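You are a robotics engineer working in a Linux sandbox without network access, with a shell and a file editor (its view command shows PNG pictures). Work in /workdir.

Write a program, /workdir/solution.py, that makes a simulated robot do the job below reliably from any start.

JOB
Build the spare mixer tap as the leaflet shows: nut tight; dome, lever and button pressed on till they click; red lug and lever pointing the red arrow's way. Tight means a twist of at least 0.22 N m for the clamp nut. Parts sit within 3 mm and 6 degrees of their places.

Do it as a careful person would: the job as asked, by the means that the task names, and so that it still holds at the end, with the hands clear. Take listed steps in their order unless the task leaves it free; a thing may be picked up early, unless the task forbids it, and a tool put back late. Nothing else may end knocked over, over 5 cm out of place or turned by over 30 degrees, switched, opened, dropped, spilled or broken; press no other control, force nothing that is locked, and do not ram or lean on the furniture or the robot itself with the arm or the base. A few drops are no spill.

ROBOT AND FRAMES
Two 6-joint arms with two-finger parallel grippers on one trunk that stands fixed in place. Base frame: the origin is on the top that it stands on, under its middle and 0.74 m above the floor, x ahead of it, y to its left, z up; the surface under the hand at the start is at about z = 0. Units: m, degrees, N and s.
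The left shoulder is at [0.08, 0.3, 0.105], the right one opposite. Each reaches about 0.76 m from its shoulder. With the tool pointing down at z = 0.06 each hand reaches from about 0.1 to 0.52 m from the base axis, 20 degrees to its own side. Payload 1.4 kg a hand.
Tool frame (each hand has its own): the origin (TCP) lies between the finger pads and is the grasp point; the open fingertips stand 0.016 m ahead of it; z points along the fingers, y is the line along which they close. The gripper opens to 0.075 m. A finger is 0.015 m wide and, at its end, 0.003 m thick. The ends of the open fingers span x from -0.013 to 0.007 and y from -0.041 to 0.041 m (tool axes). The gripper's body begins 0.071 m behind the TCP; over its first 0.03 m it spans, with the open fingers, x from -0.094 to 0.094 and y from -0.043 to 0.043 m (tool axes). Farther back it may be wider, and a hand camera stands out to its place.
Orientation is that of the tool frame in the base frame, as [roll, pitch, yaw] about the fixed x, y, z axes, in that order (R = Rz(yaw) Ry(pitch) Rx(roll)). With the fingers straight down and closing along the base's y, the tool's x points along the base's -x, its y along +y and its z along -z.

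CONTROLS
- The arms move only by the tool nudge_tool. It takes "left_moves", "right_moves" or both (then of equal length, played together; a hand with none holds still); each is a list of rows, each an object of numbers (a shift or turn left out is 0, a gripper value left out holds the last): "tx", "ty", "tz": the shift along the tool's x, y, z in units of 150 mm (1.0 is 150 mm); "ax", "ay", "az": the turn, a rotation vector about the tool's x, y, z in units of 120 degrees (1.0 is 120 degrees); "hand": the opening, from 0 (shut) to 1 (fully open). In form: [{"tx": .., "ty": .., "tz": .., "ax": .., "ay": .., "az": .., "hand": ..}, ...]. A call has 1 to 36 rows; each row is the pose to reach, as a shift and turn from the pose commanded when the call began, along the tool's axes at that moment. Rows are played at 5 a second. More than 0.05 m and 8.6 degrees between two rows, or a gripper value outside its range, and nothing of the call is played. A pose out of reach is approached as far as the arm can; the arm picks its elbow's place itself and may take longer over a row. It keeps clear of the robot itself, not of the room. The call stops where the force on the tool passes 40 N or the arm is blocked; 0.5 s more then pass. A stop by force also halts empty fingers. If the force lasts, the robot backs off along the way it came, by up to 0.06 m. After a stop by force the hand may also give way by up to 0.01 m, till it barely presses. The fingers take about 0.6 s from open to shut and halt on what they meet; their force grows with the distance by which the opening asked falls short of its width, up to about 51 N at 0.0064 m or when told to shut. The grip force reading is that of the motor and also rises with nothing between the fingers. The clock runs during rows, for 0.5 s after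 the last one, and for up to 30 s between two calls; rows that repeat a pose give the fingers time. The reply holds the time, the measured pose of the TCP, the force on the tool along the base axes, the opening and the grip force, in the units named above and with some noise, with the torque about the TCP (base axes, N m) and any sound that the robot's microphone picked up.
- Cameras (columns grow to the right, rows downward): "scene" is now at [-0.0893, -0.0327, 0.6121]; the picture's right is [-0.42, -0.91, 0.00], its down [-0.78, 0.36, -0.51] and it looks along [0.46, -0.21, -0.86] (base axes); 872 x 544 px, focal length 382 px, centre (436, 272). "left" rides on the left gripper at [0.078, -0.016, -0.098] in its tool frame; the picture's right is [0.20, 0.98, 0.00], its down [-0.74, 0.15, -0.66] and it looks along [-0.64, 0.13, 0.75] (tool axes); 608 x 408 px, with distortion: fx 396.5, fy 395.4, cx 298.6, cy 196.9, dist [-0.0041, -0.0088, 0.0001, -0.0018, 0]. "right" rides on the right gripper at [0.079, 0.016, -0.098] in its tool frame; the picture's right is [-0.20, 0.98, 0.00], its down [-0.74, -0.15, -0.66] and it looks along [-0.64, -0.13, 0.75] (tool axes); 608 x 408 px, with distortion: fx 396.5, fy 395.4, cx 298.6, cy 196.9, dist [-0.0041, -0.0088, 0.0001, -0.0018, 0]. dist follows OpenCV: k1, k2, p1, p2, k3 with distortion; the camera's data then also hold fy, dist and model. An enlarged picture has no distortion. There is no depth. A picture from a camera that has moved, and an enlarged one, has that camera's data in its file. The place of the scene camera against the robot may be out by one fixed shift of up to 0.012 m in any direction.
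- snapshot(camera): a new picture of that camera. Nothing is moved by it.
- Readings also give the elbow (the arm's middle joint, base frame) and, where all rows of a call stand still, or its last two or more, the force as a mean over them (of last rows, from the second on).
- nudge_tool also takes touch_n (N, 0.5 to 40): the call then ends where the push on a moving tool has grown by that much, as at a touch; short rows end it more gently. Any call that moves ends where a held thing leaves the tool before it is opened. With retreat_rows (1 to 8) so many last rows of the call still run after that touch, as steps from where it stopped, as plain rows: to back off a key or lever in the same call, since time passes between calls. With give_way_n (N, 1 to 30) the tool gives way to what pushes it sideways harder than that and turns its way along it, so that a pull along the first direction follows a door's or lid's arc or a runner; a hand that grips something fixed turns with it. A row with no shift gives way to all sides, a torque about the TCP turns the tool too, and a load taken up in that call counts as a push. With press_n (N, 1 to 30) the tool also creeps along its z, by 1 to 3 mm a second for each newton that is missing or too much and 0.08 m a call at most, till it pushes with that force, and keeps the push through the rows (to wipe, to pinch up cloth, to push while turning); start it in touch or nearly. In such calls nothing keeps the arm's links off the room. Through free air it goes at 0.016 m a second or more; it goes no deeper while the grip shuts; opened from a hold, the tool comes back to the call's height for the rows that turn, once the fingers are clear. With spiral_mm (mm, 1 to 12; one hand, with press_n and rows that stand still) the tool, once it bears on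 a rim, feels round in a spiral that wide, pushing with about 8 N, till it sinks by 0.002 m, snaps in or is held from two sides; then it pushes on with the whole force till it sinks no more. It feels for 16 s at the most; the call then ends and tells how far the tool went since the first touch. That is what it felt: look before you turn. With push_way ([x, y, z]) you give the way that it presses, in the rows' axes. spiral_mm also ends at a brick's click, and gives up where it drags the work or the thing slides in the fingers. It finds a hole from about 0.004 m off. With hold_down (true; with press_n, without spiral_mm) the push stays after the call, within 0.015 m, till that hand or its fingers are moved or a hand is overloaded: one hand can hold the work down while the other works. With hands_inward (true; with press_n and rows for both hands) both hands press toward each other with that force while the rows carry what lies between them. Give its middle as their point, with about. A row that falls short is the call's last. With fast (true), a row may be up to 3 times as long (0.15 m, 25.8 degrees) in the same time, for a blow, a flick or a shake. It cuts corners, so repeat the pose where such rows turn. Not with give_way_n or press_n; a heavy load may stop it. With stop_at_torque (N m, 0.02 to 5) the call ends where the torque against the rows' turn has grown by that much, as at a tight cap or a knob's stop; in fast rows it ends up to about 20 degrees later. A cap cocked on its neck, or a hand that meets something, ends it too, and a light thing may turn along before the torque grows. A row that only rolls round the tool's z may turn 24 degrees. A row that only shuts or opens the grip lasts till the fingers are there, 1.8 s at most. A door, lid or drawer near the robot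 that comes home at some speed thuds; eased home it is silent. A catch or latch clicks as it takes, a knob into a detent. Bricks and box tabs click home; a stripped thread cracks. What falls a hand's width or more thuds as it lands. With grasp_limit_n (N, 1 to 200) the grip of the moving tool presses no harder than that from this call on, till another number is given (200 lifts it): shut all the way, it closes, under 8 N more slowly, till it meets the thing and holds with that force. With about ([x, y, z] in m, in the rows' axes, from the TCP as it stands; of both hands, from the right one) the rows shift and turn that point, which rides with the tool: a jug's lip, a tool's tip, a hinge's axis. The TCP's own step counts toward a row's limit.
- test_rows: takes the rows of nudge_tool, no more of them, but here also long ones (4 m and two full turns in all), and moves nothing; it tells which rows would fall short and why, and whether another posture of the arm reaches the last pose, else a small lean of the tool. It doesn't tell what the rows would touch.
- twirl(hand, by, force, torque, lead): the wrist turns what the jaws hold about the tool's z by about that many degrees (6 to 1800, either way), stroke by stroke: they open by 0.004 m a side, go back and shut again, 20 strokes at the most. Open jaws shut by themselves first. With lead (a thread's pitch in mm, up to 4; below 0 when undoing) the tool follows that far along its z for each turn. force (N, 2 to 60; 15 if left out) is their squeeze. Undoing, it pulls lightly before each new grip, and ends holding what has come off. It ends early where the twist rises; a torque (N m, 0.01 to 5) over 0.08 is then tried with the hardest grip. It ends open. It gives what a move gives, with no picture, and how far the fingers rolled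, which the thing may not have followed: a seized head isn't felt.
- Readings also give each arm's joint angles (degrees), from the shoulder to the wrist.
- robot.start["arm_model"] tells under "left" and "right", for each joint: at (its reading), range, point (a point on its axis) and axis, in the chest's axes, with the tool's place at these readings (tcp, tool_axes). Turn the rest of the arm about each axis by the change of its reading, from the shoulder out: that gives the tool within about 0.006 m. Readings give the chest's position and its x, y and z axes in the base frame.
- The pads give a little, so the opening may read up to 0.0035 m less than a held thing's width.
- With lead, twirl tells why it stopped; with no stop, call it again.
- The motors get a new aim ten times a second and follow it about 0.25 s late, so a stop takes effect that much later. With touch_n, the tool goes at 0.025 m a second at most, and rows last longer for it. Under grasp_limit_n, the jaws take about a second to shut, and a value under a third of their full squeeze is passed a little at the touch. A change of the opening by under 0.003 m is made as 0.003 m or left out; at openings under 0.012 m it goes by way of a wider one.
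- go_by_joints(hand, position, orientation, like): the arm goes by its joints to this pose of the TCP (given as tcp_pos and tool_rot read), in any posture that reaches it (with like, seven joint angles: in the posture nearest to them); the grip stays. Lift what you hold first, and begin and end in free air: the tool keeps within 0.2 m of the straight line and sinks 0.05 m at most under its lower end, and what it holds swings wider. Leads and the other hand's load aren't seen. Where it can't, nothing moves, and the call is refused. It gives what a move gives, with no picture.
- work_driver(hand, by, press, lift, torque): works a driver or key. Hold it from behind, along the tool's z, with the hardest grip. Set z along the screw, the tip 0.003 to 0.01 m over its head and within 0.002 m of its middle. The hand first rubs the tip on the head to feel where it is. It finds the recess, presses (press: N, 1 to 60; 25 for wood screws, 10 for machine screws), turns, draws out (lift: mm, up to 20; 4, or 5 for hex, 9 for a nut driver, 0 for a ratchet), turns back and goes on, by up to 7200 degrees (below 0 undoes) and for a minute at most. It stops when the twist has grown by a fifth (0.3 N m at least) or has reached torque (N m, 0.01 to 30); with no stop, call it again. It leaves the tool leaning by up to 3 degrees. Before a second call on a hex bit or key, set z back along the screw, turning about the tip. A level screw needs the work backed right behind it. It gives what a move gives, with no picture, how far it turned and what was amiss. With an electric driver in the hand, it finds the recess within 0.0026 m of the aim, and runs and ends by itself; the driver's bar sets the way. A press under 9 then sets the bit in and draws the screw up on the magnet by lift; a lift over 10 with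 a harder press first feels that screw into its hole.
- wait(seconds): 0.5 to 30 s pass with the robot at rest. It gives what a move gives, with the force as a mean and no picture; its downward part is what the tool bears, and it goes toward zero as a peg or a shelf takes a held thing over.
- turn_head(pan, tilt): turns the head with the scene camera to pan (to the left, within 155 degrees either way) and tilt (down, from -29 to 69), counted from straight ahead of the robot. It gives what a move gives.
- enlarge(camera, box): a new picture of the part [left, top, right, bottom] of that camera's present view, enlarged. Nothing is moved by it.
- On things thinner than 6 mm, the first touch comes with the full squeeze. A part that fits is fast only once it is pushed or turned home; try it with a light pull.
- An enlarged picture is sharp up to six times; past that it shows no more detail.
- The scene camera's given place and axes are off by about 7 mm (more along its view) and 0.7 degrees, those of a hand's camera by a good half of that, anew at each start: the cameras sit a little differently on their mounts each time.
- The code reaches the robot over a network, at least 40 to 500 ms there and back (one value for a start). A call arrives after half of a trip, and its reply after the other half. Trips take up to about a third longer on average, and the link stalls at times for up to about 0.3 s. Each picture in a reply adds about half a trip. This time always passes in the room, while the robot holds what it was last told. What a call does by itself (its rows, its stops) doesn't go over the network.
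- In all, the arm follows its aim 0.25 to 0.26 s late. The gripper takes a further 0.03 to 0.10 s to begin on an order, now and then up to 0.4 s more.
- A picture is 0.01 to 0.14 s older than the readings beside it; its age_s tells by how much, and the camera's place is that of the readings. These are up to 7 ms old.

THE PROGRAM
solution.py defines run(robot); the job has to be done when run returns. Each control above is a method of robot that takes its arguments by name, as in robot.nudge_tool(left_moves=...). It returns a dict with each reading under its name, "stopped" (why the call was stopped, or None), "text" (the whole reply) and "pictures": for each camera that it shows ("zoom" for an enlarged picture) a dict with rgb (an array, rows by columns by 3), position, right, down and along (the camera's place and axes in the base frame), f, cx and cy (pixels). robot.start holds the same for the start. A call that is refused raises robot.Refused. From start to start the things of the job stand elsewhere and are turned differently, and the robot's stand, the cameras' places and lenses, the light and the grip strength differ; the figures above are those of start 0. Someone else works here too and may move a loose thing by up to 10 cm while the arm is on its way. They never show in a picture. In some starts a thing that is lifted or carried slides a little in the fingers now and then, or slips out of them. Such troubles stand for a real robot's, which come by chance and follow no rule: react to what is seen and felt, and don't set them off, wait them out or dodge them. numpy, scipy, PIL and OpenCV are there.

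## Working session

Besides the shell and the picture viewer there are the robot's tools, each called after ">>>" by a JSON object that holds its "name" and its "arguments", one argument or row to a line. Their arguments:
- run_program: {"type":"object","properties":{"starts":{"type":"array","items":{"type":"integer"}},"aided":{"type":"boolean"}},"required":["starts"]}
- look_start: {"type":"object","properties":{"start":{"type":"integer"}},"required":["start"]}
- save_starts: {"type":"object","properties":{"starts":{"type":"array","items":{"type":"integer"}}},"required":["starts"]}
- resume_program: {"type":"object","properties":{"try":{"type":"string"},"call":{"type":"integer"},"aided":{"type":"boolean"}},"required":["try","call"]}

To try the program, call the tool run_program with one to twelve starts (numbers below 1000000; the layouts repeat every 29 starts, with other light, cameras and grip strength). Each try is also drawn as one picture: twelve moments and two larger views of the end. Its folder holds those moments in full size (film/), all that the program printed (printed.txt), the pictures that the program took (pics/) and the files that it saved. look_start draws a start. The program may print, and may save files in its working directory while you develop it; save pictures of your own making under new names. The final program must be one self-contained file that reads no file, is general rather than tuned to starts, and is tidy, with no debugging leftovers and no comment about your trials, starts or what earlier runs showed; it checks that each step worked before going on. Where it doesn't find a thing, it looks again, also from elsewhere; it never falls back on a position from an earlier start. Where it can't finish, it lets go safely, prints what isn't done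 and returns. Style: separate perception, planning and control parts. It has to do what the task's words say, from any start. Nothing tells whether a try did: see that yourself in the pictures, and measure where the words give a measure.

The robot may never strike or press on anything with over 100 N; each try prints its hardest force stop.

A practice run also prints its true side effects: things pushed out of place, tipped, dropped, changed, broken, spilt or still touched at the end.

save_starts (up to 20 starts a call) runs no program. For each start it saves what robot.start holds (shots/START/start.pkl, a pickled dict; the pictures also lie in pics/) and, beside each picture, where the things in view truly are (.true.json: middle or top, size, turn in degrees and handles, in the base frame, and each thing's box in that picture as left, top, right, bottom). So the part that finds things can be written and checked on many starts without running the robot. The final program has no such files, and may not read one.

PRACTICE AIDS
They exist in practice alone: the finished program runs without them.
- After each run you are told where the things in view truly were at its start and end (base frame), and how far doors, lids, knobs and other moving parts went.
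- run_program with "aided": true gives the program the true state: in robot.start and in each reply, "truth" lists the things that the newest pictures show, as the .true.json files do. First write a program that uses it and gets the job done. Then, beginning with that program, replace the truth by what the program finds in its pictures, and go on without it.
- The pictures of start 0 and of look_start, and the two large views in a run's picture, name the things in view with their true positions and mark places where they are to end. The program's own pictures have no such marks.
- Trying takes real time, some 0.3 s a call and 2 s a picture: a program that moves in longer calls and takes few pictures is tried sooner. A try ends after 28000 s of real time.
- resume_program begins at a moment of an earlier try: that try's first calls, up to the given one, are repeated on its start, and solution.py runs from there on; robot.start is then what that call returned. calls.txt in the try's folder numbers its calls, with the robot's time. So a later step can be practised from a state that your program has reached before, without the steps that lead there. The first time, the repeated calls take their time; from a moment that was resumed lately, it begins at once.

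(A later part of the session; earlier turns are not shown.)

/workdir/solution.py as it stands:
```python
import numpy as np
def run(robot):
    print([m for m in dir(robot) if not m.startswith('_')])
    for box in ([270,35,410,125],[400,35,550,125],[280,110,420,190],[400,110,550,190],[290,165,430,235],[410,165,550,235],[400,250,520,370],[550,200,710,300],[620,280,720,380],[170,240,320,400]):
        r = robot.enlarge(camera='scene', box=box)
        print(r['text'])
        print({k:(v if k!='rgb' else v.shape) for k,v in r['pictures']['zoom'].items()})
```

View /tmp/a.png

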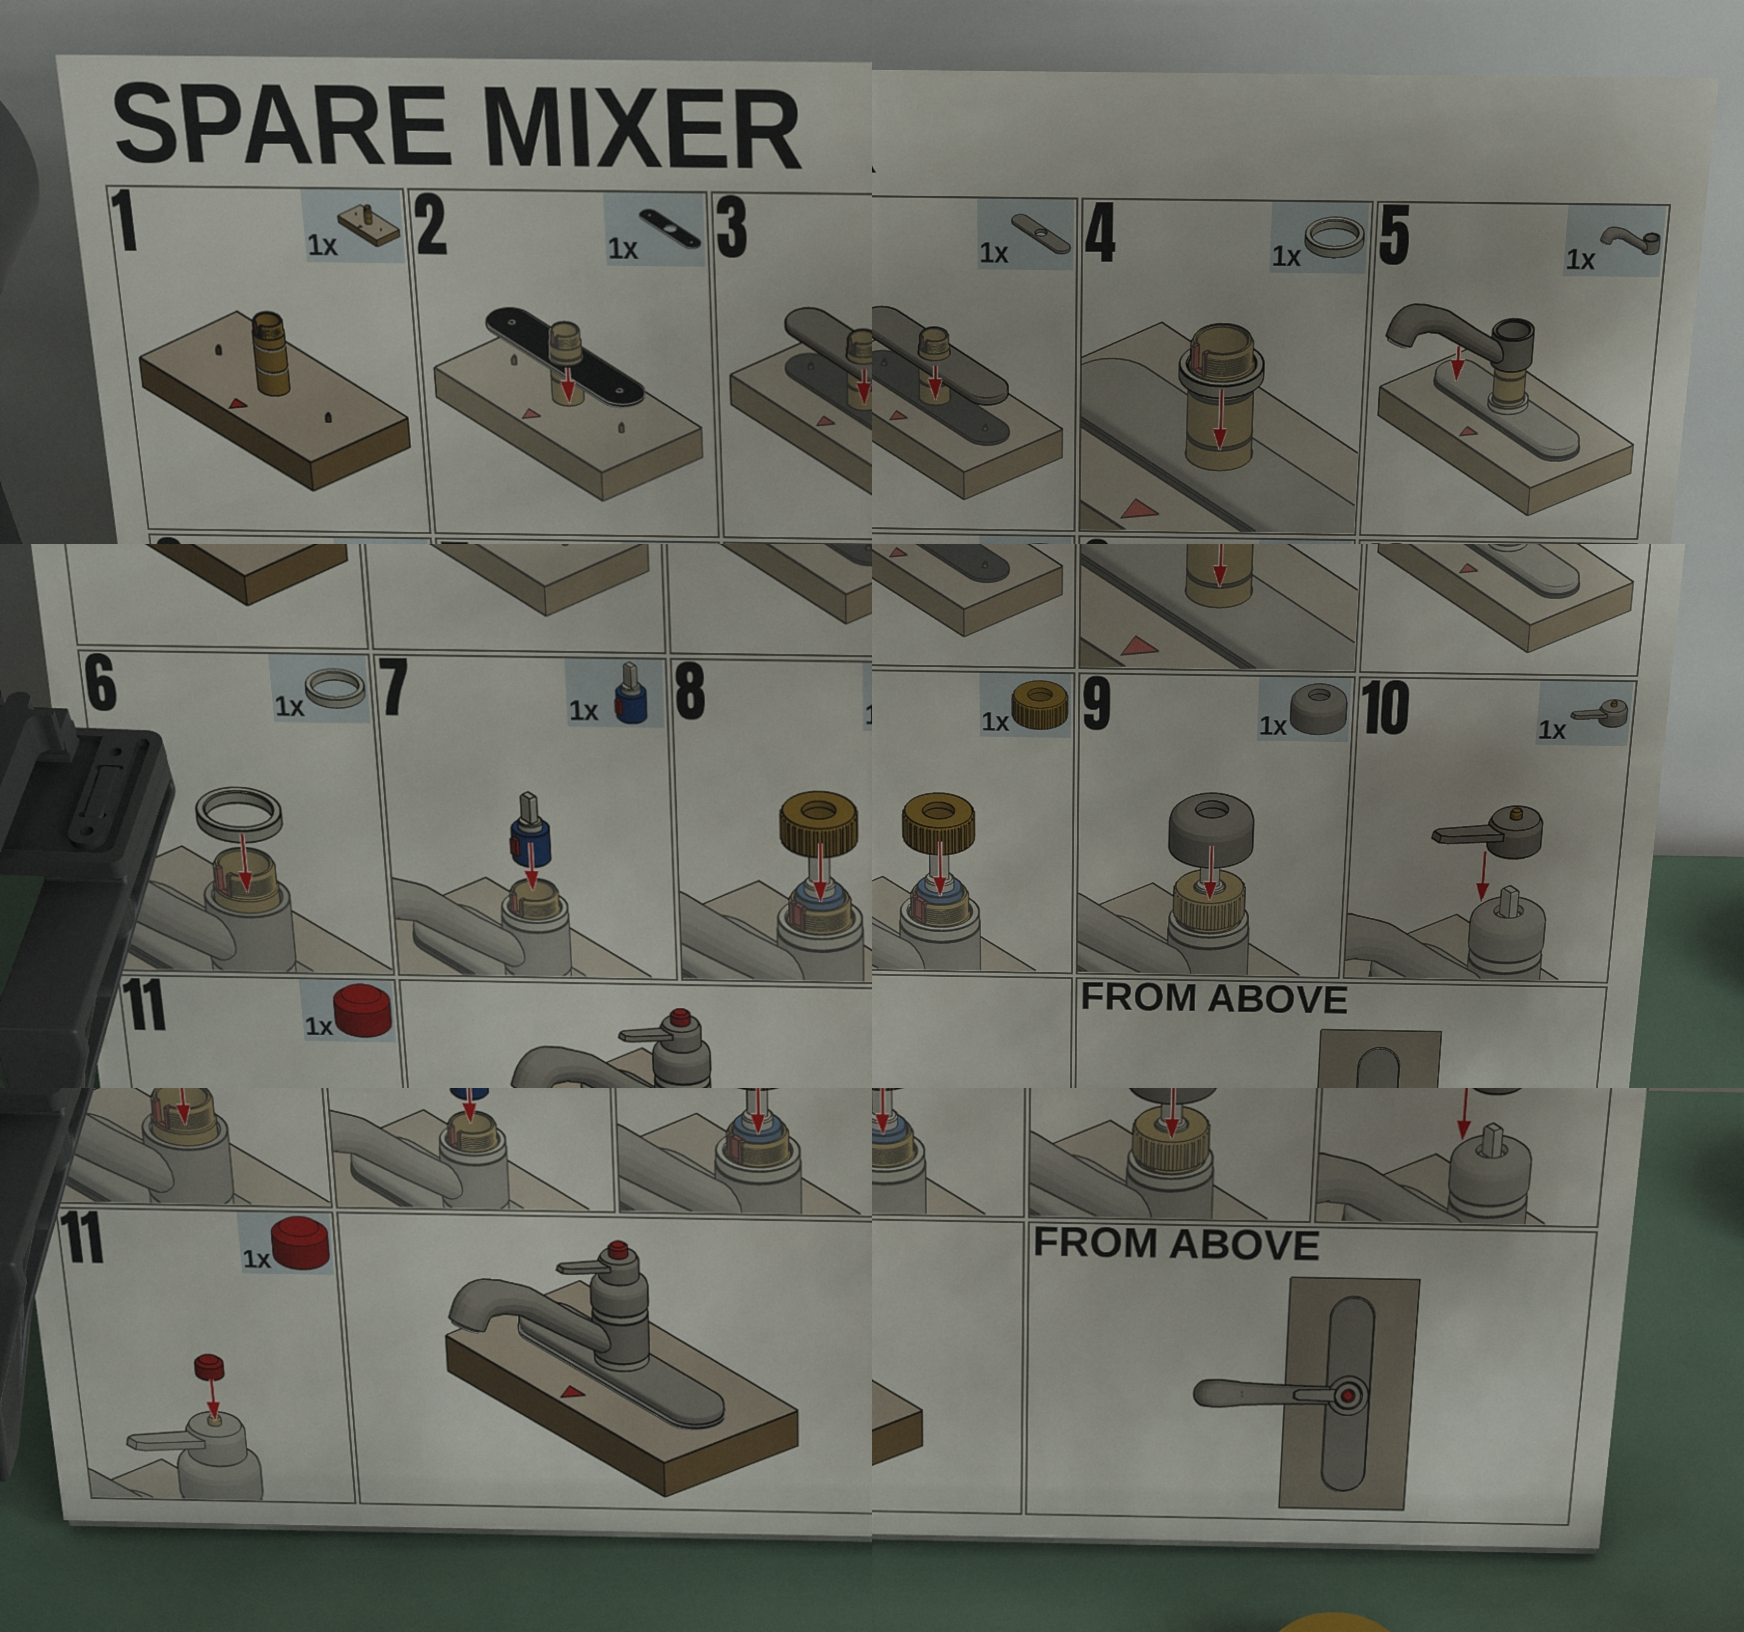

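View /tmp/b.png

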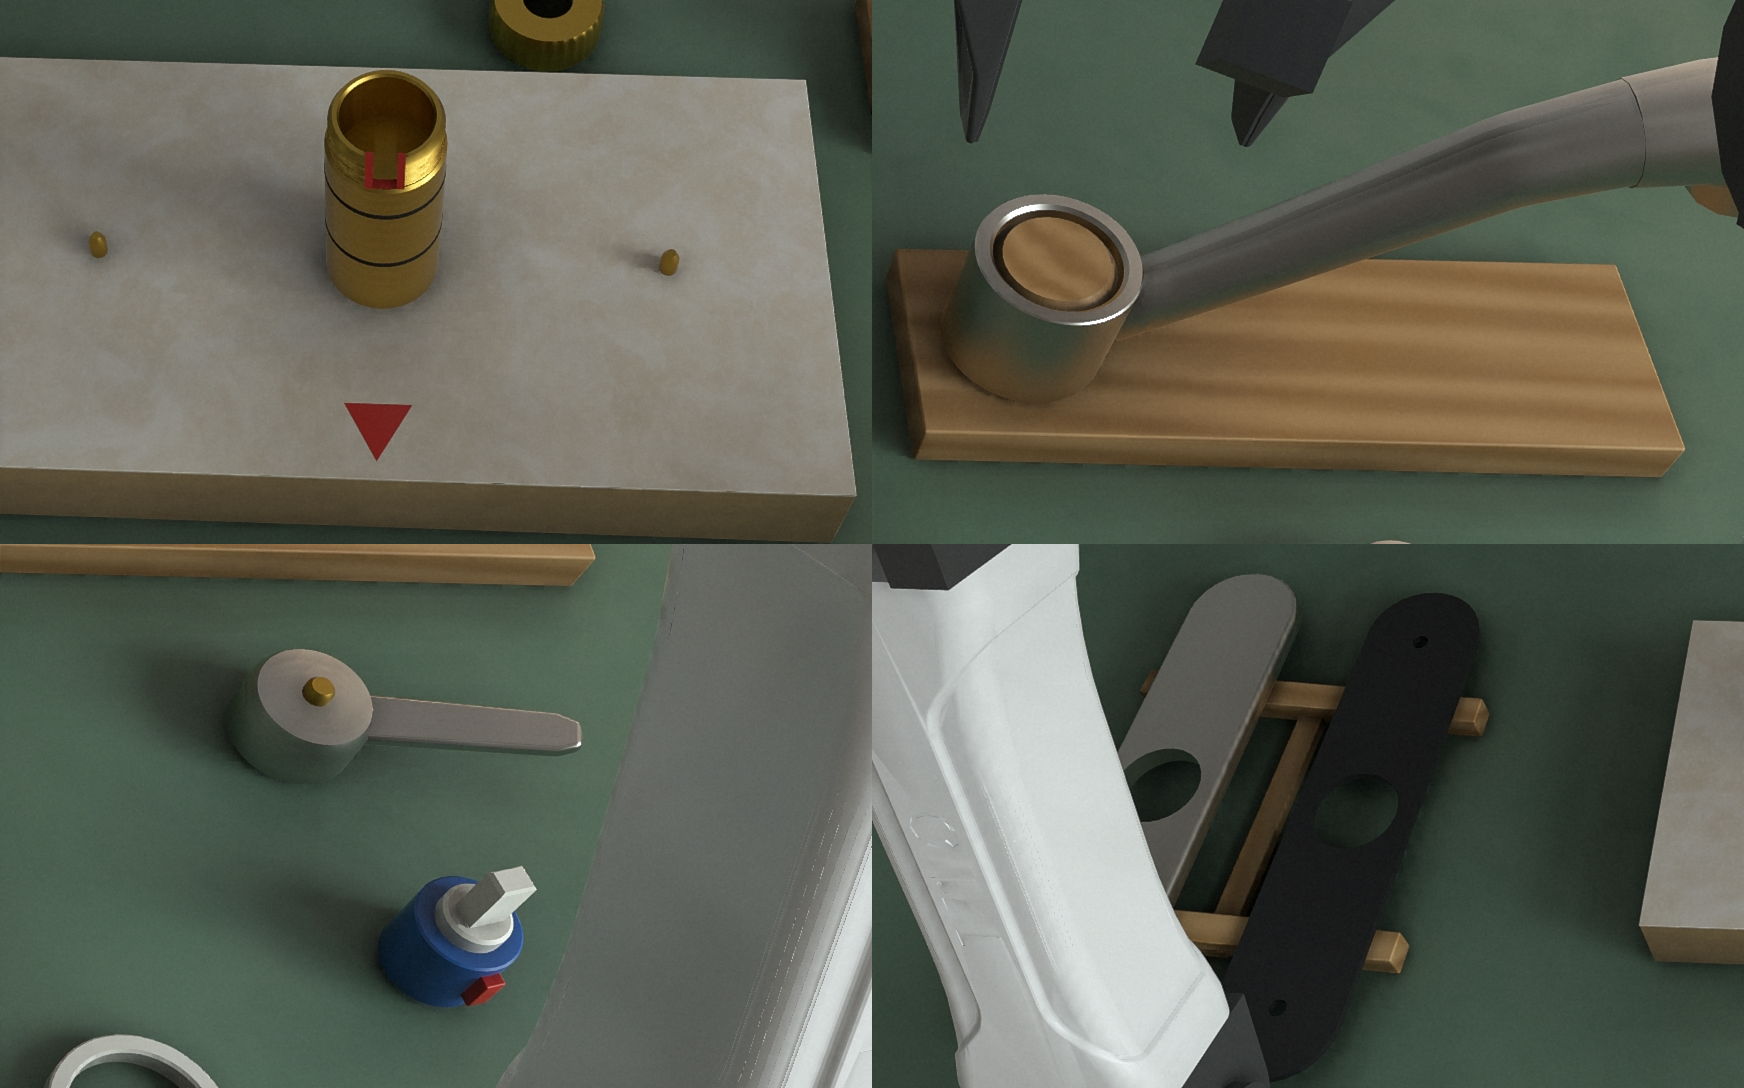

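```bash
mkdir -p /workdir/dev && cd /workdir/dev
cat > k0.py <<'EOF'
import pickle, numpy as np
from scipy.spatial.transform import Rotation as Rot
np.set_printoptions(precision=4,suppress=True,linewidth=150)
for s in (0,6,9,16):
  d=pickle.load(open(f'../shots/{s}/start.pkl','rb'))
  print(d['text'].replace('\n',' ; ')[:900] if s in (6,16) else '')
  for side in ('left','right'):
    m=d['arm_model'][side]
    at=np.array(m['at']);P=np.array(m['point']);A=np.array(m['axis'])
    q=np.array([0,0,0,90,0,90,0.])
    R=np.eye(3);t=np.zeros(3);pts=[];axs=[]
    for i in range(7):
        pts.append(R@P[i]+t);axs.append(R@A[i])
        if i==2: continue
        a=A[i]/np.linalg.norm(A[i])
        Ri=Rot.from_rotvec(a*np.radians(q[i]-at[i])).as_matrix()
        t=R@(P[i]-Ri@P[i])+t;R=R@Ri
    if s<7:
      print(side);print(np.hstack([np.array(pts),np.array(axs)]))
    print(R@m['tcp']+t, (R@np.array(m['tool_axes']).T).ravel())
EOF
python3 k0.py
```

```text
left
[[ 0.06    0.3    -0.0409  0.      0.     -1.    ]
 [ 0.08    0.3     0.     -0.0001  1.      0.    ]
 [ 0.08    0.3     0.      0.      0.      0.    ]
 [ 0.08    0.2999  0.264  -0.0001  1.      0.    ]
 [ 0.325   0.3     0.324  -0.0001  1.      0.    ]
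 [ 0.399   0.3     0.3636  0.0001 -0.      1.    ]
 [ 0.4343  0.3     0.3241 -1.     -0.      0.    ]]
[0.5653 0.3001 0.28  ] [-0.      0.      1.      0.0001  1.      0.     -1.      0.     -0.    ]
right
[[ 0.06   -0.3    -0.0409  0.      0.      1.    ]
 [ 0.08   -0.2999 -0.      0.      1.      0.    ]
 [ 0.08   -0.2999 -0.      0.      0.      0.    ]
 [ 0.08   -0.3     0.264   0.      1.     -0.    ]
 [ 0.325  -0.3     0.3241  0.      1.     -0.    ]
 [ 0.399  -0.3     0.3636  0.0001 -0.     -1.    ]
 [ 0.4343 -0.3001  0.3241  1.      0.      0.0001]]
[ 0.5653 -0.3     0.2801] [ 0.0001 -0.0001  1.     -0.      1.      0.     -1.     -0.0001  0.0001]
time_s: 0.0 ; left_tcp_pos: [0.3981, 0.2993, 0.1085] ; left_tool_rot: [-179.1, -1.0, -179.5] ; left_force: [-0.6, -0.8, 0.0] ; left_moment: [-0.03, 0.02, 0.01] ; left_opening: 0.075 ; left_gripper_force: 0.0 ; left_joint angles: [-0.3, 25.6, 0.0, 77.1, 78.3, 89.1, 0.1] ; left_elbow: [0.1941, 0.301, 0.343] ; right_tcp_pos: [0.1878, -0.6314, 0.1211] ; right_tool_rot: [-178.5, 0.0, 179.7] ; right_force: [0.5, 0.2, 0.3] ; right_moment: [0.0, 0.02, -0.02] ; right_opening: 0.075 ; right_gripper_force: 0.1 ; right_joint angles: [-62.3, 21.3, 0.0, 80.1, 77.2, 90.8, -62.0] ; right_elbow: [0.114, -0.4029, 0.351] ; chest position: [0.0, 0.0, 0.1049] ; chest axes: [[1.0, 0.0, 0.0], [0.0, 1.0, 0.0], [0.0, 0.0, 1.0]] ; head pan, tilt: [-22.0, 57.2]
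left
[[ 0.06    0.3    -0.0409  0.      0.     -1.    ]
 [ 0.08    0.3     0.      0.      1.      0.    ]
 [ 0.08    0.3     0.      0.      0.      0.    ]
 [ 0.08    0.3     0.2641  0.      1.     -0.    ]
 [ 0.325   0.2999  0.324   0.      1.     -0.    ]
 [ 0.399   0.3     0.3634  0.0002  0.      1.    ]
 [ 0.4343  0.3     0.324  -1.      0.0001  0.0002]]
[0.5653 0.3    0.2799] [-0.0002  0.0001  1.     -0.      1.     -0.0001 -1.      0.     -0.0002]
right
[[ 0.06   -0.3    -0.0409  0.      0.      1.    ]
 [ 0.08   -0.3    -0.      0.0001  1.      0.    ]
 [ 0.08   -0.3     0.      0.      0.      0.    ]
 [ 0.08   -0.3     0.264   0.0001  1.     -0.    ]
 [ 0.325  -0.3     0.324   0.0001  1.     -0.    ]
 [ 0.3991 -0.3     0.3635 -0.     -0.     -1.    ]
 [ 0.4344 -0.3     0.324   1.0001 -0.0001  0.    ]]
[ 0.5653 -0.3     0.2799] [-0.      0.0001  1.0001  0.0001  1.     -0.0001 -1.      0.      0.    ]

[0.5653 0.3    0.2799] [-0.0001 -0.0001  1.      0.0001  1.      0.0001 -1.      0.     -0.0001]
[ 0.5653 -0.2999  0.2801] [ 0.      0.0002  1.     -0.      1.     -0.0002 -1.      0.     -0.    ]
time_s: 0.0 ; left_tcp_pos: [0.3981, 0.2965, 0.1145] ; left_tool_rot: [-179.7, -1.0, -179.9] ; left_force: [0.6, 0.0, 0.2] ; left_moment: [-0.02, -0.02, 0.01] ; left_opening: 0.0749 ; left_gripper_force: 0.0 ; left_joint angles: [0.4, 25.7, 0.0, 75.5, 79.8, 89.7, 0.4] ; left_elbow: [0.194, 0.2988, 0.3431] ; right_tcp_pos: [0.3075, -0.2964, 0.1222] ; right_tool_rot: [179.5, -0.8, -179.6] ; right_force: [-0.3, 0.0, -0.1] ; right_moment: [-0.04, -0.02, -0.01] ; right_opening: 0.0749 ; right_gripper_force: 0.0 ; right_joint angles: [0.5, 4.9, 0.0, 100.3, 75.6, 89.5, 0.1] ; right_elbow: [0.1018, -0.3, 0.3681] ; chest position: [-0.0001, -0.0001, 0.105] ; chest axes: [[1.0, 0.0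, 0.0], [0.0, 1.0, 0.0], [0.0, 0.0, 1.0]] ; head pan, tilt: [-3.7, 62.7]
[0.5653 0.2999 0.28  ] [ 0.      0.0001  1.     -0.0001  1.     -0.0001 -1.0001 -0.0001  0.0001]
[ 0.5653 -0.3     0.2801] [ 0.0001 -0.0002  1.     -0.      1.      0.0002 -1.     -0.0001  0.0001]
```

```bash
cd /workdir/dev && cat > kin.py <<'EOF'
import numpy as np, math
from scipy.spatial.transform import Rotation as Rot
def rx(a):
    c,s=math.cos(a),math.sin(a);return np.array([[1,0,0],[0,c,-s],[0,s,c]])
def ry(a):
    c,s=math.cos(a),math.sin(a);return np.array([[c,0,s],[0,1,0],[-s,0,c]])
def rz(a):
    c,s=math.cos(a),math.sin(a);return np.array([[c,-s,0],[s,c,0],[0,0,1]])
R0=np.array([[0,0,1.],[0,1,0],[-1,0,0]])
BASE={'left':np.array([.06,.3,.105]),'right':np.array([.06,-.3,.105])}
OFF=np.array([.044,0,.1663])
LF=math.hypot(.245,.06);AF=math.atan2(.06,.245)
def canon(side,q):
    s=-1 if side=='left' else 1
    return np.radians([s*q[0],q[1],q[3]-90,q[4],-s*(q[5]-90),s*q[6]])
LO=np.radians([-148,-88,-88,-88,-88,-118]);HI=np.radians([148,118,85,88,88,118])
def fk(side,a,all=False):
    R=rz(a[0]);p=BASE[side]+R@[.02,0,0];P=[p]
    R=R@ry(a[1]);p=p+R@[0,0,.264];P.append(p)
    R=R@ry(a[2]);p=p+R@[.245,0,.06];P.append(p)
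    R=R@ry(a[3]);p=p+R@[.074,0,0];P.append(p)
    R=R@rz(a[4])@rx(a[5])@R0
    p=p+R@OFF
    return (p,R,P) if all else (p,R)
def ik(side,p,R):
    w=p-R@OFF-BASE[side]
    a1=math.atan2(w[1],w[0])
    M=rz(-a1)@R@R0.T
    a5=math.asin(np.clip(M[1,0],-1,1));ph=math.atan2(-M[2,0],M[0,0]);a6=math.atan2(-M[1,2],M[1,1])
    r=math.hypot(w[0],w[1])-.02-.074*math.cos(ph);z=w[2]+.074*math.sin(ph)
    d=math.hypot(r,z)
    c=(d*d-.264**2-LF**2)/(2*.264*LF)
    if abs(c)>1:return None
    b=math.acos(c)
    a3=b-math.pi/2+AF
    a2=math.atan2(r,z)-math.atan2(LF*math.sin(b),.264+LF*math.cos(b))
    return np.array([a1,a2,a3,ph-a2-a3,a5,a6])
def margin(a):
    return -99 if a is None else math.degrees(min((a-LO).min(),(HI-a).min()))
DOWN=np.diag([-1.,1,-1])
def tool(heading,lean):
    return rz(heading)@ry(-lean)@DOWN
if __name__=='__main__':
    import pickle
    np.set_printoptions(precision=4,suppress=True)
    d=pickle.load(open('../shots/6/start.pkl','rb'))
    for s in ('left','right'):
        a=canon(s,d[s+'_joint angles']);p,R=fk(s,a);print(p,d[s+'_tcp_pos'],Rot.from_matrix(R).as_euler('xyz',degrees=True),d[s+'_tool_rot'],np.degrees(ik(s,p,R)-a))
    for z in (.015,.05,.125,.15,.18,.21,.24):
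        print('z',z)
        for lean in (-30,-15,0,10,20,30,40):
            out=[]
            for psi in (0,30,60,90,110):
                rs=[r for r in np.arange(.08,.75,.01) if margin(ik('right',np.array([.06+r,-.3,z]),tool(math.radians(psi),math.radians(lean))))>3]
                out.append('%.2f-%.2f'%(min(rs),max(rs)) if rs else '    -    ')
            print('  lean %3d'%lean,'  '.join(out))
EOF
python3 kin.py
```

```text
[0.3981 0.2991 0.1083] [0.3981, 0.2993, 0.1085] [-179.1017   -1.0016 -179.6   ] [-179.1, -1.0, -179.5] [ 0. -0.  0.  0.  0.  0.]
[ 0.1877 -0.6318  0.1212] [0.1878, -0.6314, 0.1211] [-178.3883   -0.0489  179.6895] [-178.5, 0.0, 179.7] [ 0. -0.  0.  0.  0.  0.]
z 0.015
  lean -30 0.08-0.28  0.08-0.30  0.08-0.37  0.08-0.49  0.08-0.56
  lean -15 0.08-0.37  0.08-0.39  0.08-0.43  0.08-0.50  0.08-0.54
  lean   0 0.08-0.46  0.08-0.46  0.08-0.48  0.08-0.50  0.08-0.52
  lean  10 0.08-0.51  0.08-0.51  0.08-0.51  0.08-0.50  0.08-0.50
  lean  20 0.08-0.55  0.08-0.54  0.08-0.53  0.08-0.50  0.23-0.47
  lean  30 0.08-0.59  0.08-0.58  0.08-0.55  0.12-0.49      -    
  lean  40 0.11-0.64  0.08-0.62  0.10-0.57  0.21-0.48      -    
z 0.05
  lean -30 0.08-0.23  0.08-0.26  0.08-0.34  0.08-0.47  0.08-0.55
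  lean -15 0.08-0.34  0.08-0.36  0.08-0.41  0.08-0.48  0.08-0.53
  lean   0 0.08-0.44  0.08-0.45  0.08-0.46  0.08-0.48  0.08-0.50
  lean  10 0.08-0.49  0.08-0.49  0.08-0.49  0.08-0.48  0.08-0.47
  lean  20 0.08-0.54  0.08-0.53  0.08-0.51  0.08-0.48  0.23-0.44
  lean  30 0.08-0.58  0.08-0.57  0.08-0.54  0.12-0.47      -    
  lean  40 0.10-0.63  0.09-0.61  0.10-0.56  0.21-0.45      -    
z 0.125
  lean -30     -          -          -      0.16-0.38  0.14-0.50
  lean -15     -          -      0.14-0.29  0.13-0.40  0.13-0.47
  lean   0 0.09-0.36  0.09-0.37  0.10-0.38  0.12-0.40  0.14-0.42
  lean  10 0.08-0.44  0.08-0.44  0.10-0.43  0.13-0.40  0.16-0.38
  lean  20 0.08-0.50  0.08-0.49  0.10-0.46  0.15-0.39  0.23-0.29
  lean  30 0.08-0.55  0.09-0.54  0.12-0.50  0.19-0.37      -    
  lean  40 0.08-0.60  0.11-0.58  0.14-0.52      -          -    
z 0.15
  lean -30     -          -          -      0.25-0.30  0.18-0.48
  lean -15     -          -          -      0.19-0.35  0.17-0.43
  lean   0 0.14-0.31  0.14-0.32  0.15-0.33  0.18-0.36  0.19-0.37
  lean  10 0.10-0.41  0.11-0.41  0.13-0.39  0.18-0.35      -    
  lean  20 0.08-0.48  0.09-0.47  0.13-0.44  0.22-0.33      -    
  lean  30 0.08-0.53  0.10-0.52  0.14-0.47      -          -    
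  lean  40 0.08-0.58  0.11-0.56  0.16-0.51      -          -    
z 0.18
  lean -30     -          -          -          -      0.23-0.43
  lean -15     -          -          -          -      0.25-0.36
  lean   0     -          -          -          -          -    
  lean  10 0.15-0.37  0.16-0.36  0.21-0.31      -          -    
  lean  20 0.11-0.46  0.13-0.44  0.18-0.39      -          -    
  lean  30 0.08-0.51  0.12-0.50  0.18-0.44      -          -    
  lean  40 0.08-0.56  0.13-0.55  0.19-0.48      -          -    
z 0.21
  lean -30     -          -          -          -          -    
  lean -15     -          -          -          -          -    
  lean   0     -          -          -          -          -    
  lean  10     -          -          -          -          -    
  lean  20 0.15-0.42  0.17-0.39      -          -          -    
  lean  30 0.11-0.49  0.14-0.47  0.24-0.37      -          -    
  lean  40 0.08-0.54  0.14-0.52  0.23-0.44      -          -    
z 0.24
  lean -30     -          -          -          -          -    
  lean -15     -          -          -          -          -    
  lean   0     -          -          -          -          -    
  lean  10     -          -          -          -          -    
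  lean  20 0.22-0.35      -          -          -          -    
  lean  30 0.14-0.46  0.18-0.43      -          -          -    
  lean  40 0.10-0.52  0.16-0.50      -          -          -    
```

```bash
cd /workdir/dev && cat > ctl0.py <<'EOF'
import pickle, time
LOG=[]
class Arm:
    def __init__(s,robot,side):
        s.robot=robot;s.side=side;s.r=robot.start;s.cp,s.cR=s.pose()
    def pose(s):
        return np.array(s.r[s.side+'_tcp_pos']),Rot.from_euler('xyz',s.r[s.side+'_tool_rot'],degrees=True).as_matrix()
    def send(s,poses,hand=None,**kw):
        rows=[]
        for p,R in poses:
            t=s.cR.T@(p-s.cp)/.15;a=np.degrees(Rot.from_matrix(s.cR.T@R).as_rotvec())/120
            row=dict(tx=float(t[0]),ty=float(t[1]),tz=float(t[2]),ax=float(a[0]),ay=float(a[1]),az=float(a[2]))
            if hand is not None:row['hand']=hand
            rows.append(row)
        s.r=s.robot.nudge_tool(**{s.side+'_moves':rows},**kw)
        s.cp,s.cR=poses[-1]
        if s.r['stopped']: print('STOPPED',s.r['stopped']);s.cp,s.cR=s.pose()
        return s.r
    def line(s,p,R=None,step=.03,hand=None,hold=0,**kw):
        R=s.cR if R is None else R;p=np.array(p,float)
        v=Rot.from_matrix(s.cR.T@R).as_rotvec()
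        n=max(1,int(np.ceil(max(np.linalg.norm(p-s.cp)/step,np.degrees(np.linalg.norm(v))/7))))
        P=[(s.cp+(p-s.cp)*k/n,s.cR@Rot.from_rotvec(v*k/n).as_matrix()) for k in range(1,n+1)]
        return s.send(P+[P[-1]]*hold,hand,**kw)
    def err(s,p=None,R=None):
        a,B=s.pose();p=s.cp if p is None else p;R=s.cR if R is None else R
        return (a-p)*1000,np.degrees(Rot.from_matrix(B@R.T).as_rotvec())
    def rep(s,tag=''):
        e,w=s.err();print(tag,'t',s.r['time_s'],'err',e.round(1),w.round(1),'F',s.r[s.side+'_force'],'M',s.r[s.side+'_moment'],'q',s.r[s.side+'_joint angles'],'open',s.r[s.side+'_opening'],s.r[s.side+'_gripper_force'])
EOF
sed '/^if __name__/,$d' kin.py > /tmp/kin_body.py
cat /tmp/kin_body.py ctl0.py > ../solution.py; cat >> ../solution.py <<'EOF'
def run(robot):
    np.set_printoptions(suppress=True,linewidth=200)
    A=Arm(robot,'right');t0=time.time()
    rad=math.radians
    post=np.array([.269,.002,0])
    r=A.line([.36,-.25,.17],tool(rad(10),rad(20)));print(r['text']);print(r.keys(),r['pictures'].keys());A.rep()
    k=0
    for h,l,z,d in [(55,25,.2,.03),(55,10,.17,.03),(25,20,.18,.03),(85,20,.18,.03),(55,35,.17,.0),(55,0,.145,.06),(55,25,.2,.03),(55,25,.2,.1),(55,25,.2,.03),(55,40,.22,-.03),(55,25,.2,.03)]:
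        R=tool(rad(h),rad(l));p=post+[-d*math.cos(rad(h)),-d*math.sin(rad(h)),z]
        print('margin',margin(ik('right',p,R)))
        A.line(p,R);A.rep()
        s=robot.snapshot(camera='right')
        LOG.append(dict(cp=A.cp,cR=A.cR,r=s))
    # small steps
    for ax in range(3):
        for d in (1,1,1,1,-1,-1,-1,-1,-1,-1,1,1):
            p=A.cp.copy();p[ax]+=d*.001;A.line(p);print(ax,(A.cp*1000).round(1),(A.pose()[0]*1000).round(1),A.r['right_tool_rot'],A.r['right_joint angles'],A.r['right_force'])
    pickle.dump(LOG,open('log.pkl','wb'))
EOF
```

```text
(no output)
```

>>> {"name": "run_program", "arguments": {
  "starts": [8]
}}

```text
start 8: the program ran to its end; ended at 50 s after 59 calls; force stops 0; side effects: none; picture: runs/004_start8/film.png
truly, at the start (base frame, m): mixer tap body middle [0.269, 0.002, 0.064], turned -90.0 degrees; deck gasket middle [0.254, 0.299, 0.016], turned -4.0 degrees; deck plate middle [0.261, 0.39, 0.02], turned -4.0 degrees; bearing ring middle [0.164, -0.242, 0.004], turned -78.0 degrees; swivel spout middle [0.378, -0.304, 0.077], turned 0.0 degrees; bearing ring middle [0.131, 0.029, 0.004], turned 117.0 degrees; tap cartridge middle [0.214, -0.335, 0.026], turned -75.0 degrees; clamp nut middle [0.4, -0.06, 0.009], turned 10.0 degrees; dome cover middle [0.605, -0.237, 0.013], turned -48.0 degrees; steel lever middle [0.282, -0.337, 0.017], turned -15.0 degrees; lever button middle [0.219, -0.194, 0.005], turned -28.0 degrees; spout stand middle [0.378, -0.298, 0.029], turned -90.0 degrees; plate rest middle [0.257, 0.345, 0.007], turned -94.0 degrees; leaflet middle [0.554, 0.07, 0.133], turned -90.0 degrees
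truly, at the end (base frame, m): mixer tap body middle [0.269, 0.002, 0.064], turned -90.0 degrees; deck gasket middle [0.254, 0.299, 0.016], turned -4.0 degrees; deck plate middle [0.261, 0.39, 0.02], turned -4.0 degrees; bearing ring middle [0.164, -0.242, 0.004], turned -78.0 degrees; swivel spout middle [0.378, -0.304, 0.077], turned 0.0 degrees; bearing ring middle [0.131, 0.029, 0.004], turned 117.0 degrees; tap cartridge middle [0.214, -0.335, 0.026], turned -75.0 degrees; clamp nut middle [0.4, -0.06, 0.009], turned 10.0 degrees; dome cover middle [0.605, -0.237, 0.013], turned -48.0 degrees; steel lever middle [0.282, -0.337, 0.017], turned -15.0 degrees; lever button middle [0.219, -0.194, 0.005], turned -28.0 degrees; plate rest middle [0.257, 0.345, 0.007], turned -94.0 degrees; leaflet middle [0.554, 0.07, 0.133], turned -90.0 degrees; spout stand middle [0.378, -0.298, 0.029], turned -90.0 degrees
[55.7, 3.0, 0.0, 85.3, 66.8, 90.2, 0.4] [-0.3, -1.3, -0.1]
1 [251.8 -19.6 200. ] [250.8 -20.7 199.1] [-180.0, 24.9, -124.8] [55.7, 3.0, 0.0, 85.3, 66.8, 90.2, 0.4] [-0.3, -0.1, -0.8]
1 [251.8 -20.6 200. ] [251.2 -21.1 199.2] [-180.0, 24.9, -124.8] [55.6, 3.0, 0.0, 85.3, 66.8, 90.2, 0.4] [0.3, 0.8, -0.8]
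1 [251.8 -21.6 200. ] [251.  -20.9 199.2] [-180.0, 24.9, -124.8] [55.6, 3.0, 0.0, 85.3, 66.8, 90.2, 0.4] [0.9, -0.2, -0.7]
1 [251.8 -22.6 200. ] [251.3 -21.5 198.2] [-180.0, 24.8, -124.9] [55.6, 3.0, 0.0, 85.5, 66.7, 90.2, 0.4] [0.9, -0.2, 0.1]
1 [251.8 -23.6 200. ] [251.1 -22.6 198.3] [-180.0, 24.8, -124.9] [55.5, 2.7, 0.0, 85.8, 66.7, 90.2, 0.4] [-0.3, 1.0, 0.3]
1 [251.8 -24.6 200. ] [251.1 -22.6 198.3] [-180.0, 24.7, -124.9] [55.5, 2.7, 0.0, 85.8, 66.7, 90.2, 0.4] [0.3, 0.9, 0.2]
1 [251.8 -23.6 200. ] [251.1 -22.6 198.3] [180.0, 24.8, -124.9] [55.5, 2.7, 0.0, 85.8, 66.7, 90.2, 0.4] [0.1, 0.5, -0.4]
1 [251.8 -22.6 200. ] [250.7 -22.2 198.3] [-180.0, 24.7, -124.9] [55.6, 2.8, 0.0, 85.8, 66.7, 90.2, 0.4] [-0.2, -1.2, -0.6]
2 [251.8 -22.6 201. ] [250.9 -22.4 198.4] [180.0, 24.8, -124.9] [55.5, 2.8, 0.0, 85.8, 66.7, 90.2, 0.4] [-0.9, 0.0, 0.1]
2 [251.8 -22.6 202. ] [251.2 -22.3 200.1] [-180.0, 25.0, -124.9] [55.5, 2.8, 0.0, 85.4, 66.9, 90.2, 0.4] [-0.2, 0.4, -0.5]
2 [251.8 -22.6 203. ] [251.3 -22.2 201.2] [-180.0, 25.0, -124.9] [55.5, 2.8, 0.0, 85.2, 67.0, 90.2, 0.4] [0.2, -0.6, -0.6]
2 [251.8 -22.6 204. ] [251.1 -22.2 202.1] [-180.0, 25.0, -124.9] [55.5, 2.8, 0.0, 84.9, 67.3, 90.2, 0.4] [-1.2, 0.5, -0.6]
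2 [251.8 -22.6 203. ] [251.5 -22.4 202.1] [180.0, 25.1, -124.9] [55.4, 2.8, 0.0, 85.0, 67.2, 90.2, 0.3] [0.7, 0.5, 0.0]
2 [251.8 -22.6 202. ] [251.3 -23.  200.6] [180.0, 24.9, -124.9] [55.4, 2.7, 0.0, 85.3, 67.1, 90.2, 0.3] [0.3, 0.1, 1.1]
2 [251.8 -22.6 201. ] [250.8 -22.9 198.7] [180.0, 24.7, -124.9] [55.5, 2.7, 0.0, 85.7, 66.9, 90.2, 0.4] [0.1, -0.2, 0.0]
2 [251.8 -22.6 200. ] [251.  -23.  198.7] [180.0, 24.7, -124.9] [55.5, 2.8, 0.0, 85.7, 66.9, 90.2, 0.3] [-0.6, -0.2, 0.6]
2 [251.8 -22.6 199. ] [251.3 -22.8 198.2] [180.0, 24.8, -124.9] [55.5, 2.7, 0.0, 85.8, 66.7, 90.2, 0.3] [-0.2, 1.6, 0.7]
2 [251.8 -22.6 198. ] [251.6 -22.6 198.2] [180.0, 24.8, -124.9] [55.4, 2.8, 0.0, 85.8, 66.6, 90.2, 0.3] [-0.1, 1.5, 0.7]
2 [251.8 -22.6 199. ] [250.7 -22.1 198.4] [-179.9, 24.8, -124.8] [55.6, 2.7, 0.0, 85.8, 66.6, 90.3, 0.4] [-0.4, -0.1, -0.8]
2 [251.8 -22.6 200. ] [251.8 -22.9 198.1] [180.0, 24.8, -124.9] [55.4, 2.8, 0.0, 85.8, 66.6, 90.2, 0.3] [-0.8, -0.2, -0.4]
```

```bash
cd /workdir; ls runs/*/ | tail -12; cat $(ls -d runs/* | tail -1)/printed.txt
```

```text
pics
printed.txt
solution.py

runs/004_start8/:
calls.txt
film
film.png
log.pkl
pics
printed.txt
solution.py
time_s: 1.4
left_tcp_pos: [0.3976, 0.2967, 0.1123]
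left_tool_rot: [-179.7, -1.1, -179.9]
left_force: [0.0, -0.6, 0.7]
left_moment: [0.02, 0.01, 0.03]
left_opening: 0.075
left_gripper_force: 0.1
left_joint angles: [0.4, 25.7, 0.0, 76.1, 79.4, 89.7, 0.5]
left_elbow: [0.194, 0.2989, 0.343]
right_tcp_pos: [0.3602, -0.2486, 0.1703]
right_tool_rot: [-179.9, 19.9, -170.2]
right_force: [1.9, 0.4, 1.0]
right_moment: [-0.05, 0.03, -0.04]
right_opening: 0.075
right_gripper_force: 0.2
right_joint angles: [9.8, -1.0, 0.0, 95.1, 66.0, 90.1, 0.0]
right_elbow: [0.0751, -0.2971, 0.3689]
right joints allow a turn about the tool's z of: [120.0, -120.0]
chest position: [0.0002, 0.0, 0.1051]
chest axes: [[1.0, 0.0, 0.0], [0.0, 1.0, 0.0], [0.0, 0.0, 1.0]]
head pan, tilt: [1.8, 54.2]
dict_keys(['stopped', 'text', 'time_s', 'left_tcp_pos', 'left_tool_rot', 'left_force', 'left_moment', 'left_opening', 'left_gripper_force', 'left_joint angles', 'left_elbow', 'right_tcp_pos', 'right_tool_rot', 'right_force', 'right_moment', 'right_opening', 'right_gripper_force', 'right_joint angles', 'right_elbow', "right joints allow a turn about the tool's z of", 'chest position', 'chest axes', 'head pan, tilt', 'pictures']) dict_keys([])
 t 1.4 err [0.2 1.4 0.3] [-0.1  0.1 -0.2] F [1.9, 0.4, 1.0] M [-0.05, 0.03, -0.04] q [9.8, -1.0, 0.0, 95.1, 66.0, 90.1, 0.0] open 0.075 0.2
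margin 21.19573100155064
 t 3.8 err [-0.5 -1.5 -0.8] [-0.1  0.2 -0.3] F [0.3, -0.4, 1.1] M [-0.01, 0.02, 0.0] q [55.2, 2.5, 0.0, 85.9, 66.8, 90.1, 0.5] open 0.075 0.0
margin 9.042553420108339
 t 5.2 err [-1.4 -1.4 -0.1] [ 0.2 -0.2  0.2] F [-1.3, -2.9, -1.6] M [0.06, -0.04, 0.05] q [55.4, 15.3, 0.0, 76.0, 78.5, 90.0, 0.2] open 0.075 0.1
margin 15.549727314456863
 t 7.0 err [-0.  -0.9 -1.1] [-0.4  0.2 -0. ] F [0.4, 2.8, 1.1] M [-0.05, 0.01, -0.01] q [59.2, 9.3, 0.0, 81.7, 72.7, 101.1, 32.6] open 0.075 0.1
margin 15.709284208364062
 t 9.6 err [-0.1 -0.1  0.5] [-0.  -0.2 -0.1] F [-0.6, -0.6, 0.0] M [0.03, -0.02, 0.01] q [51.5, 8.9, 0.0, 81.9, 72.3, 79.3, -31.9] open 0.075 0.0
margin 41.49626958820964
 t 11.3 err [ 0.8  0.4 -0.2] [-0.3  0.4  0.3] F [0.0, 0.7, 0.5] M [-0.03, 0.0, 0.01] q [55.1, -0.6, 0.0, 99.0, 47.1, 89.8, -0.1] open 0.075 0.0
margin 5.173942802142326
 t 13.1 err [ 0.1 -1.4  1.9] [ 0.2 -0.1  0.1] F [-2.4, -2.1, -0.1] M [0.0, -0.05, -0.01] q [55.2, 17.5, 0.0, 79.4, 83.0, 90.0, 0.1] open 0.075 0.1
margin 21.19573100155064
 t 14.7 err [ 1.1  1.  -0.2] [-0.2  0.6  0.1] F [-0.1, -2.1, -0.8] M [-0.04, 0.01, -0.01] q [55.1, 3.5, 0.0, 84.6, 67.4, 89.7, 0.2] open 0.075 0.0
margin 19.857979211794888
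 t 16.1 err [-0.1  2.4  0.7] [0.2 0.1 0.3] F [1.5, 0.6, 1.1] M [0.03, -0.01, 0.02] q [55.7, -11.8, 0.0, 98.6, 68.1, 90.0, 0.4] open 0.075 0.1
margin 21.19573100155064
 t 17.4 err [-3.6 -0.9 -1.2] [-0.3  0.5  0.1] F [-0.8, -0.3, -0.5] M [0.0, 0.03, -0.03] q [55.7, 2.5, 0.0, 85.8, 67.1, 90.0, 0.7] open 0.075 0.1
margin 37.1426964794318
 t 18.8 err [-2.3 -0.4  0.3] [-0.2  0.4  0.1] F [0.4, 1.2, 0.3] M [-0.01, 0.02, -0.04] q [55.5, 2.8, 0.0, 86.1, 51.5, 90.1, 0.5] open 0.075 0.1
margin 21.19573100155064
 t 20.1 err [ 0.6 -0.8 -0.2] [-0.2 -0.1  0.1] F [0.9, -0.8, -1.1] M [0.02, -0.03, 0.02] q [55.3, 2.7, 0.0, 85.5, 66.9, 90.2, 0.1] open 0.075 0.1
0 [252.8 -22.6 200. ] [252.3 -23.2 199.7] [-179.9, 24.9, -124.8] [55.3, 2.8, 0.0, 85.5, 66.9, 90.2, 0.1] [-0.2, -0.1, 0.7]
0 [253.8 -22.6 200. ] [252.5 -23.3 199.6] [-179.9, 24.9, -124.8] [55.3, 2.8, 0.0, 85.5, 66.9, 90.2, 0.1] [-0.1, -1.3, -0.5]
0 [254.8 -22.6 200. ] [253.3 -24.  199.7] [-179.9, 24.9, -124.9] [55.1, 2.8, 0.0, 85.4, 66.9, 90.2, 0.0] [-0.3, 0.1, -1.6]
0 [255.8 -22.6 200. ] [253.8 -24.  199.5] [-179.9, 24.9, -125.0] [55.0, 2.8, 0.0, 85.4, 66.8, 90.2, 0.0] [-1.0, -0.1, -1.2]
0 [254.8 -22.6 200. ] [253.8 -24.  199.6] [-179.9, 24.9, -125.0] [55.0, 2.8, 0.0, 85.4, 66.8, 90.2, 0.0] [0.3, -0.9, -0.8]
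0 [253.8 -22.6 200. ] [253.1 -23.3 199.7] [-179.8, 24.9, -124.9] [55.2, 2.8, 0.0, 85.4, 66.8, 90.2, 0.1] [0.3, 0.2, -0.3]
0 [252.8 -22.6 200. ] [252.9 -23.3 199.8] [-179.8, 24.9, -124.8] [55.2, 2.8, 0.0, 85.4, 66.8, 90.2, 0.1] [0.2, 0.0, 0.2]
0 [251.8 -22.6 200. ] [252.  -22.8 199.7] [-179.9, 24.9, -124.8] [55.4, 2.8, 0.0, 85.5, 66.8, 90.2, 0.2] [-0.2, 0.2, 0.9]
0 [250.8 -22.6 200. ] [251.8 -22.8 199.3] [-179.9, 24.8, -124.8] [55.4, 2.8, 0.0, 85.6, 66.8, 90.2, 0.2] [-0.3, -0.3, 0.0]
0 [249.8 -22.6 200. ] [250.4 -22.4 198.5] [-179.9, 24.7, -124.7] [55.6, 2.7, 0.0, 85.8, 66.7, 90.2, 0.3] [0.8, 0.3, 1.5]
0 [250.8 -22.6 200. ] [250.6 -22.5 198.3] [-179.9, 24.7, -124.7] [55.6, 2.8, 0.0, 85.8, 66.7, 90.2, 0.3] [0.1, 0.3, 0.2]
0 [251.8 -22.6 200. ] [250.8 -22.6 198.3] [-179.9, 24.7, -124.8] [55.5, 2.8, 0.0, 85.8, 66.8, 90.2, 0.3] [1.0, -0.6, 0.3]
1 [251.8 -21.6 200. ] [250.8 -22.6 198.3] [-179.9, 24.7, -124.8] [55.5, 2.8, 0.0, 85.8, 66.8, 90.2, 0.3] [-0.1, 0.3, 0.0]
1 [251.8 -20.6 200. ] [250.5 -22.  198.6] [-179.9, 24.7, -124.8] [55.7, 2.8, 0.0, 85.7, 66.8, 90.3, 0.4] [-0.3, -2.2, -2.3]
1 [251.8 -19.6 200. ] [250.7 -20.9 199.5] [-180.0, 24.9, -124.8] [55.7, 2.9, 0.0, 85.3, 66.8, 90.2, 0.4] [-0.8, -0.6, -1.6]
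1 [251.8 -18.6 200. ] [250.6 -20.6 199. ] [-180.0, 24.9, -124.7] [55.7, 3.0, 0.0, 85.3, 66.8, 90.2, 0.4] [-0.3, -1.3, -0.1]
1 [251.8 -19.6 200. ] [250.8 -20.7 199.1] [-180.0, 24.9, -124.8] [55.7, 3.0, 0.0, 85.3, 66.8, 90.2, 0.4] [-0.3, -0.1, -0.8]
1 [251.8 -20.6 200. ] [251.2 -21.1 199.2] [-180.0, 24.9, -124.8] [55.6, 3.0, 0.0, 85.3, 66.8, 90.2, 0.4] [0.3, 0.8, -0.8]
1 [251.8 -21.6 200. ] [251.  -20.9 199.2] [-180.0, 24.9, -124.8] [55.6, 3.0, 0.0, 85.3, 66.8, 90.2, 0.4] [0.9, -0.2, -0.7]
1 [251.8 -22.6 200. ] [251.3 -21.5 198.2] [-180.0, 24.8, -124.9] [55.6, 3.0, 0.0, 85.5, 66.7, 90.2, 0.4] [0.9, -0.2, 0.1]
1 [251.8 -23.6 200. ] [251.1 -22.6 198.3] [-180.0, 24.8, -124.9] [55.5, 2.7, 0.0, 85.8, 66.7, 90.2, 0.4] [-0.3, 1.0, 0.3]
1 [251.8 -24.6 200. ] [251.1 -22.6 198.3] [-180.0, 24.7, -124.9] [55.5, 2.7, 0.0, 85.8, 66.7, 90.2, 0.4] [0.3, 0.9, 0.2]
1 [251.8 -23.6 200. ] [251.1 -22.6 198.3] [180.0, 24.8, -124.9] [55.5, 2.7, 0.0, 85.8, 66.7, 90.2, 0.4] [0.1, 0.5, -0.4]
1 [251.8 -22.6 200. ] [250.7 -22.2 198.3] [-180.0, 24.7, -124.9] [55.6, 2.8, 0.0, 85.8, 66.7, 90.2, 0.4] [-0.2, -1.2, -0.6]
2 [251.8 -22.6 201. ] [250.9 -22.4 198.4] [180.0, 24.8, -124.9] [55.5, 2.8, 0.0, 85.8, 66.7, 90.2, 0.4] [-0.9, 0.0, 0.1]
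2 [251.8 -22.6 202. ] [251.2 -22.3 200.1] [-180.0, 25.0, -124.9] [55.5, 2.8, 0.0, 85.4, 66.9, 90.2, 0.4] [-0.2, 0.4, -0.5]
2 [251.8 -22.6 203. ] [251.3 -22.2 201.2] [-180.0, 25.0, -124.9] [55.5, 2.8, 0.0, 85.2, 67.0, 90.2, 0.4] [0.2, -0.6, -0.6]
2 [251.8 -22.6 204. ] [251.1 -22.2 202.1] [-180.0, 25.0, -124.9] [55.5, 2.8, 0.0, 84.9, 67.3, 90.2, 0.4] [-1.2, 0.5, -0.6]
2 [251.8 -22.6 203. ] [251.5 -22.4 202.1] [180.0, 25.1, -124.9] [55.4, 2.8, 0.0, 85.0, 67.2, 90.2, 0.3] [0.7, 0.5, 0.0]
2 [251.8 -22.6 202. ] [251.3 -23.  200.6] [180.0, 24.9, -124.9] [55.4, 2.7, 0.0, 85.3, 67.1, 90.2, 0.3] [0.3, 0.1, 1.1]
2 [251.8 -22.6 201. ] [250.8 -22.9 198.7] [180.0, 24.7, -124.9] [55.5, 2.7, 0.0, 85.7, 66.9, 90.2, 0.4] [0.1, -0.2, 0.0]
2 [251.8 -22.6 200. ] [251.  -23.  198.7] [180.0, 24.7, -124.9] [55.5, 2.8, 0.0, 85.7, 66.9, 90.2, 0.3] [-0.6, -0.2, 0.6]
2 [251.8 -22.6 199. ] [251.3 -22.8 198.2] [180.0, 24.8, -124.9] [55.5, 2.7, 0.0, 85.8, 66.7, 90.2, 0.3] [-0.2, 1.6, 0.7]
2 [251.8 -22.6 198. ] [251.6 -22.6 198.2] [180.0, 24.8, -124.9] [55.4, 2.8, 0.0, 85.8, 66.6, 90.2, 0.3] [-0.1, 1.5, 0.7]
2 [251.8 -22.6 199. ] [250.7 -22.1 198.4] [-179.9, 24.8, -124.8] [55.6, 2.7, 0.0, 85.8, 66.6, 90.3, 0.4] [-0.4, -0.1, -0.8]
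2 [251.8 -22.6 200. ] [251.8 -22.9 198.1] [180.0, 24.8, -124.9] [55.4, 2.8, 0.0, 85.8, 66.6, 90.2, 0.3] [-0.8, -0.2, -0.4]
```

```bash
cd /workdir/dev; cat > mont.py <<'EOF'
import sys,glob
from PIL import Image, ImageDraw
def mont(fs,out,cols=3,w=None):
    ims=[Image.open(f).convert('RGB') if isinstance(f,str) else Image.fromarray(f) for f in fs]
    w=w or ims[0].width; h=int(ims[0].height*w/ims[0].width)
    M=Image.new('RGB',(w*cols,h*((len(ims)+cols-1)//cols)))
    for i,im in enumerate(ims):
        s=min(w/im.width,h/im.height)
        im=im.resize((int(im.width*s),int(im.height*s)),Image.LANCZOS)
        if isinstance(fs[i],str): ImageDraw.Draw(im).text((3,3),'/'.join(fs[i].split('/')[-3:]),fill=(255,255,0))
        M.paste(im,((i%cols)*w,(i//cols)*h))
    M.save(out)
if __name__=='__main__':
    mont(sys.argv[4:],sys.argv[1],int(sys.argv[2]),int(sys.argv[3]))
EOF
python3 mont.py /tmp/a.png 3 560 $(ls ../runs/004_start8/pics/*right.png | sed -n 2,10p)
```

```text
(no output)
```

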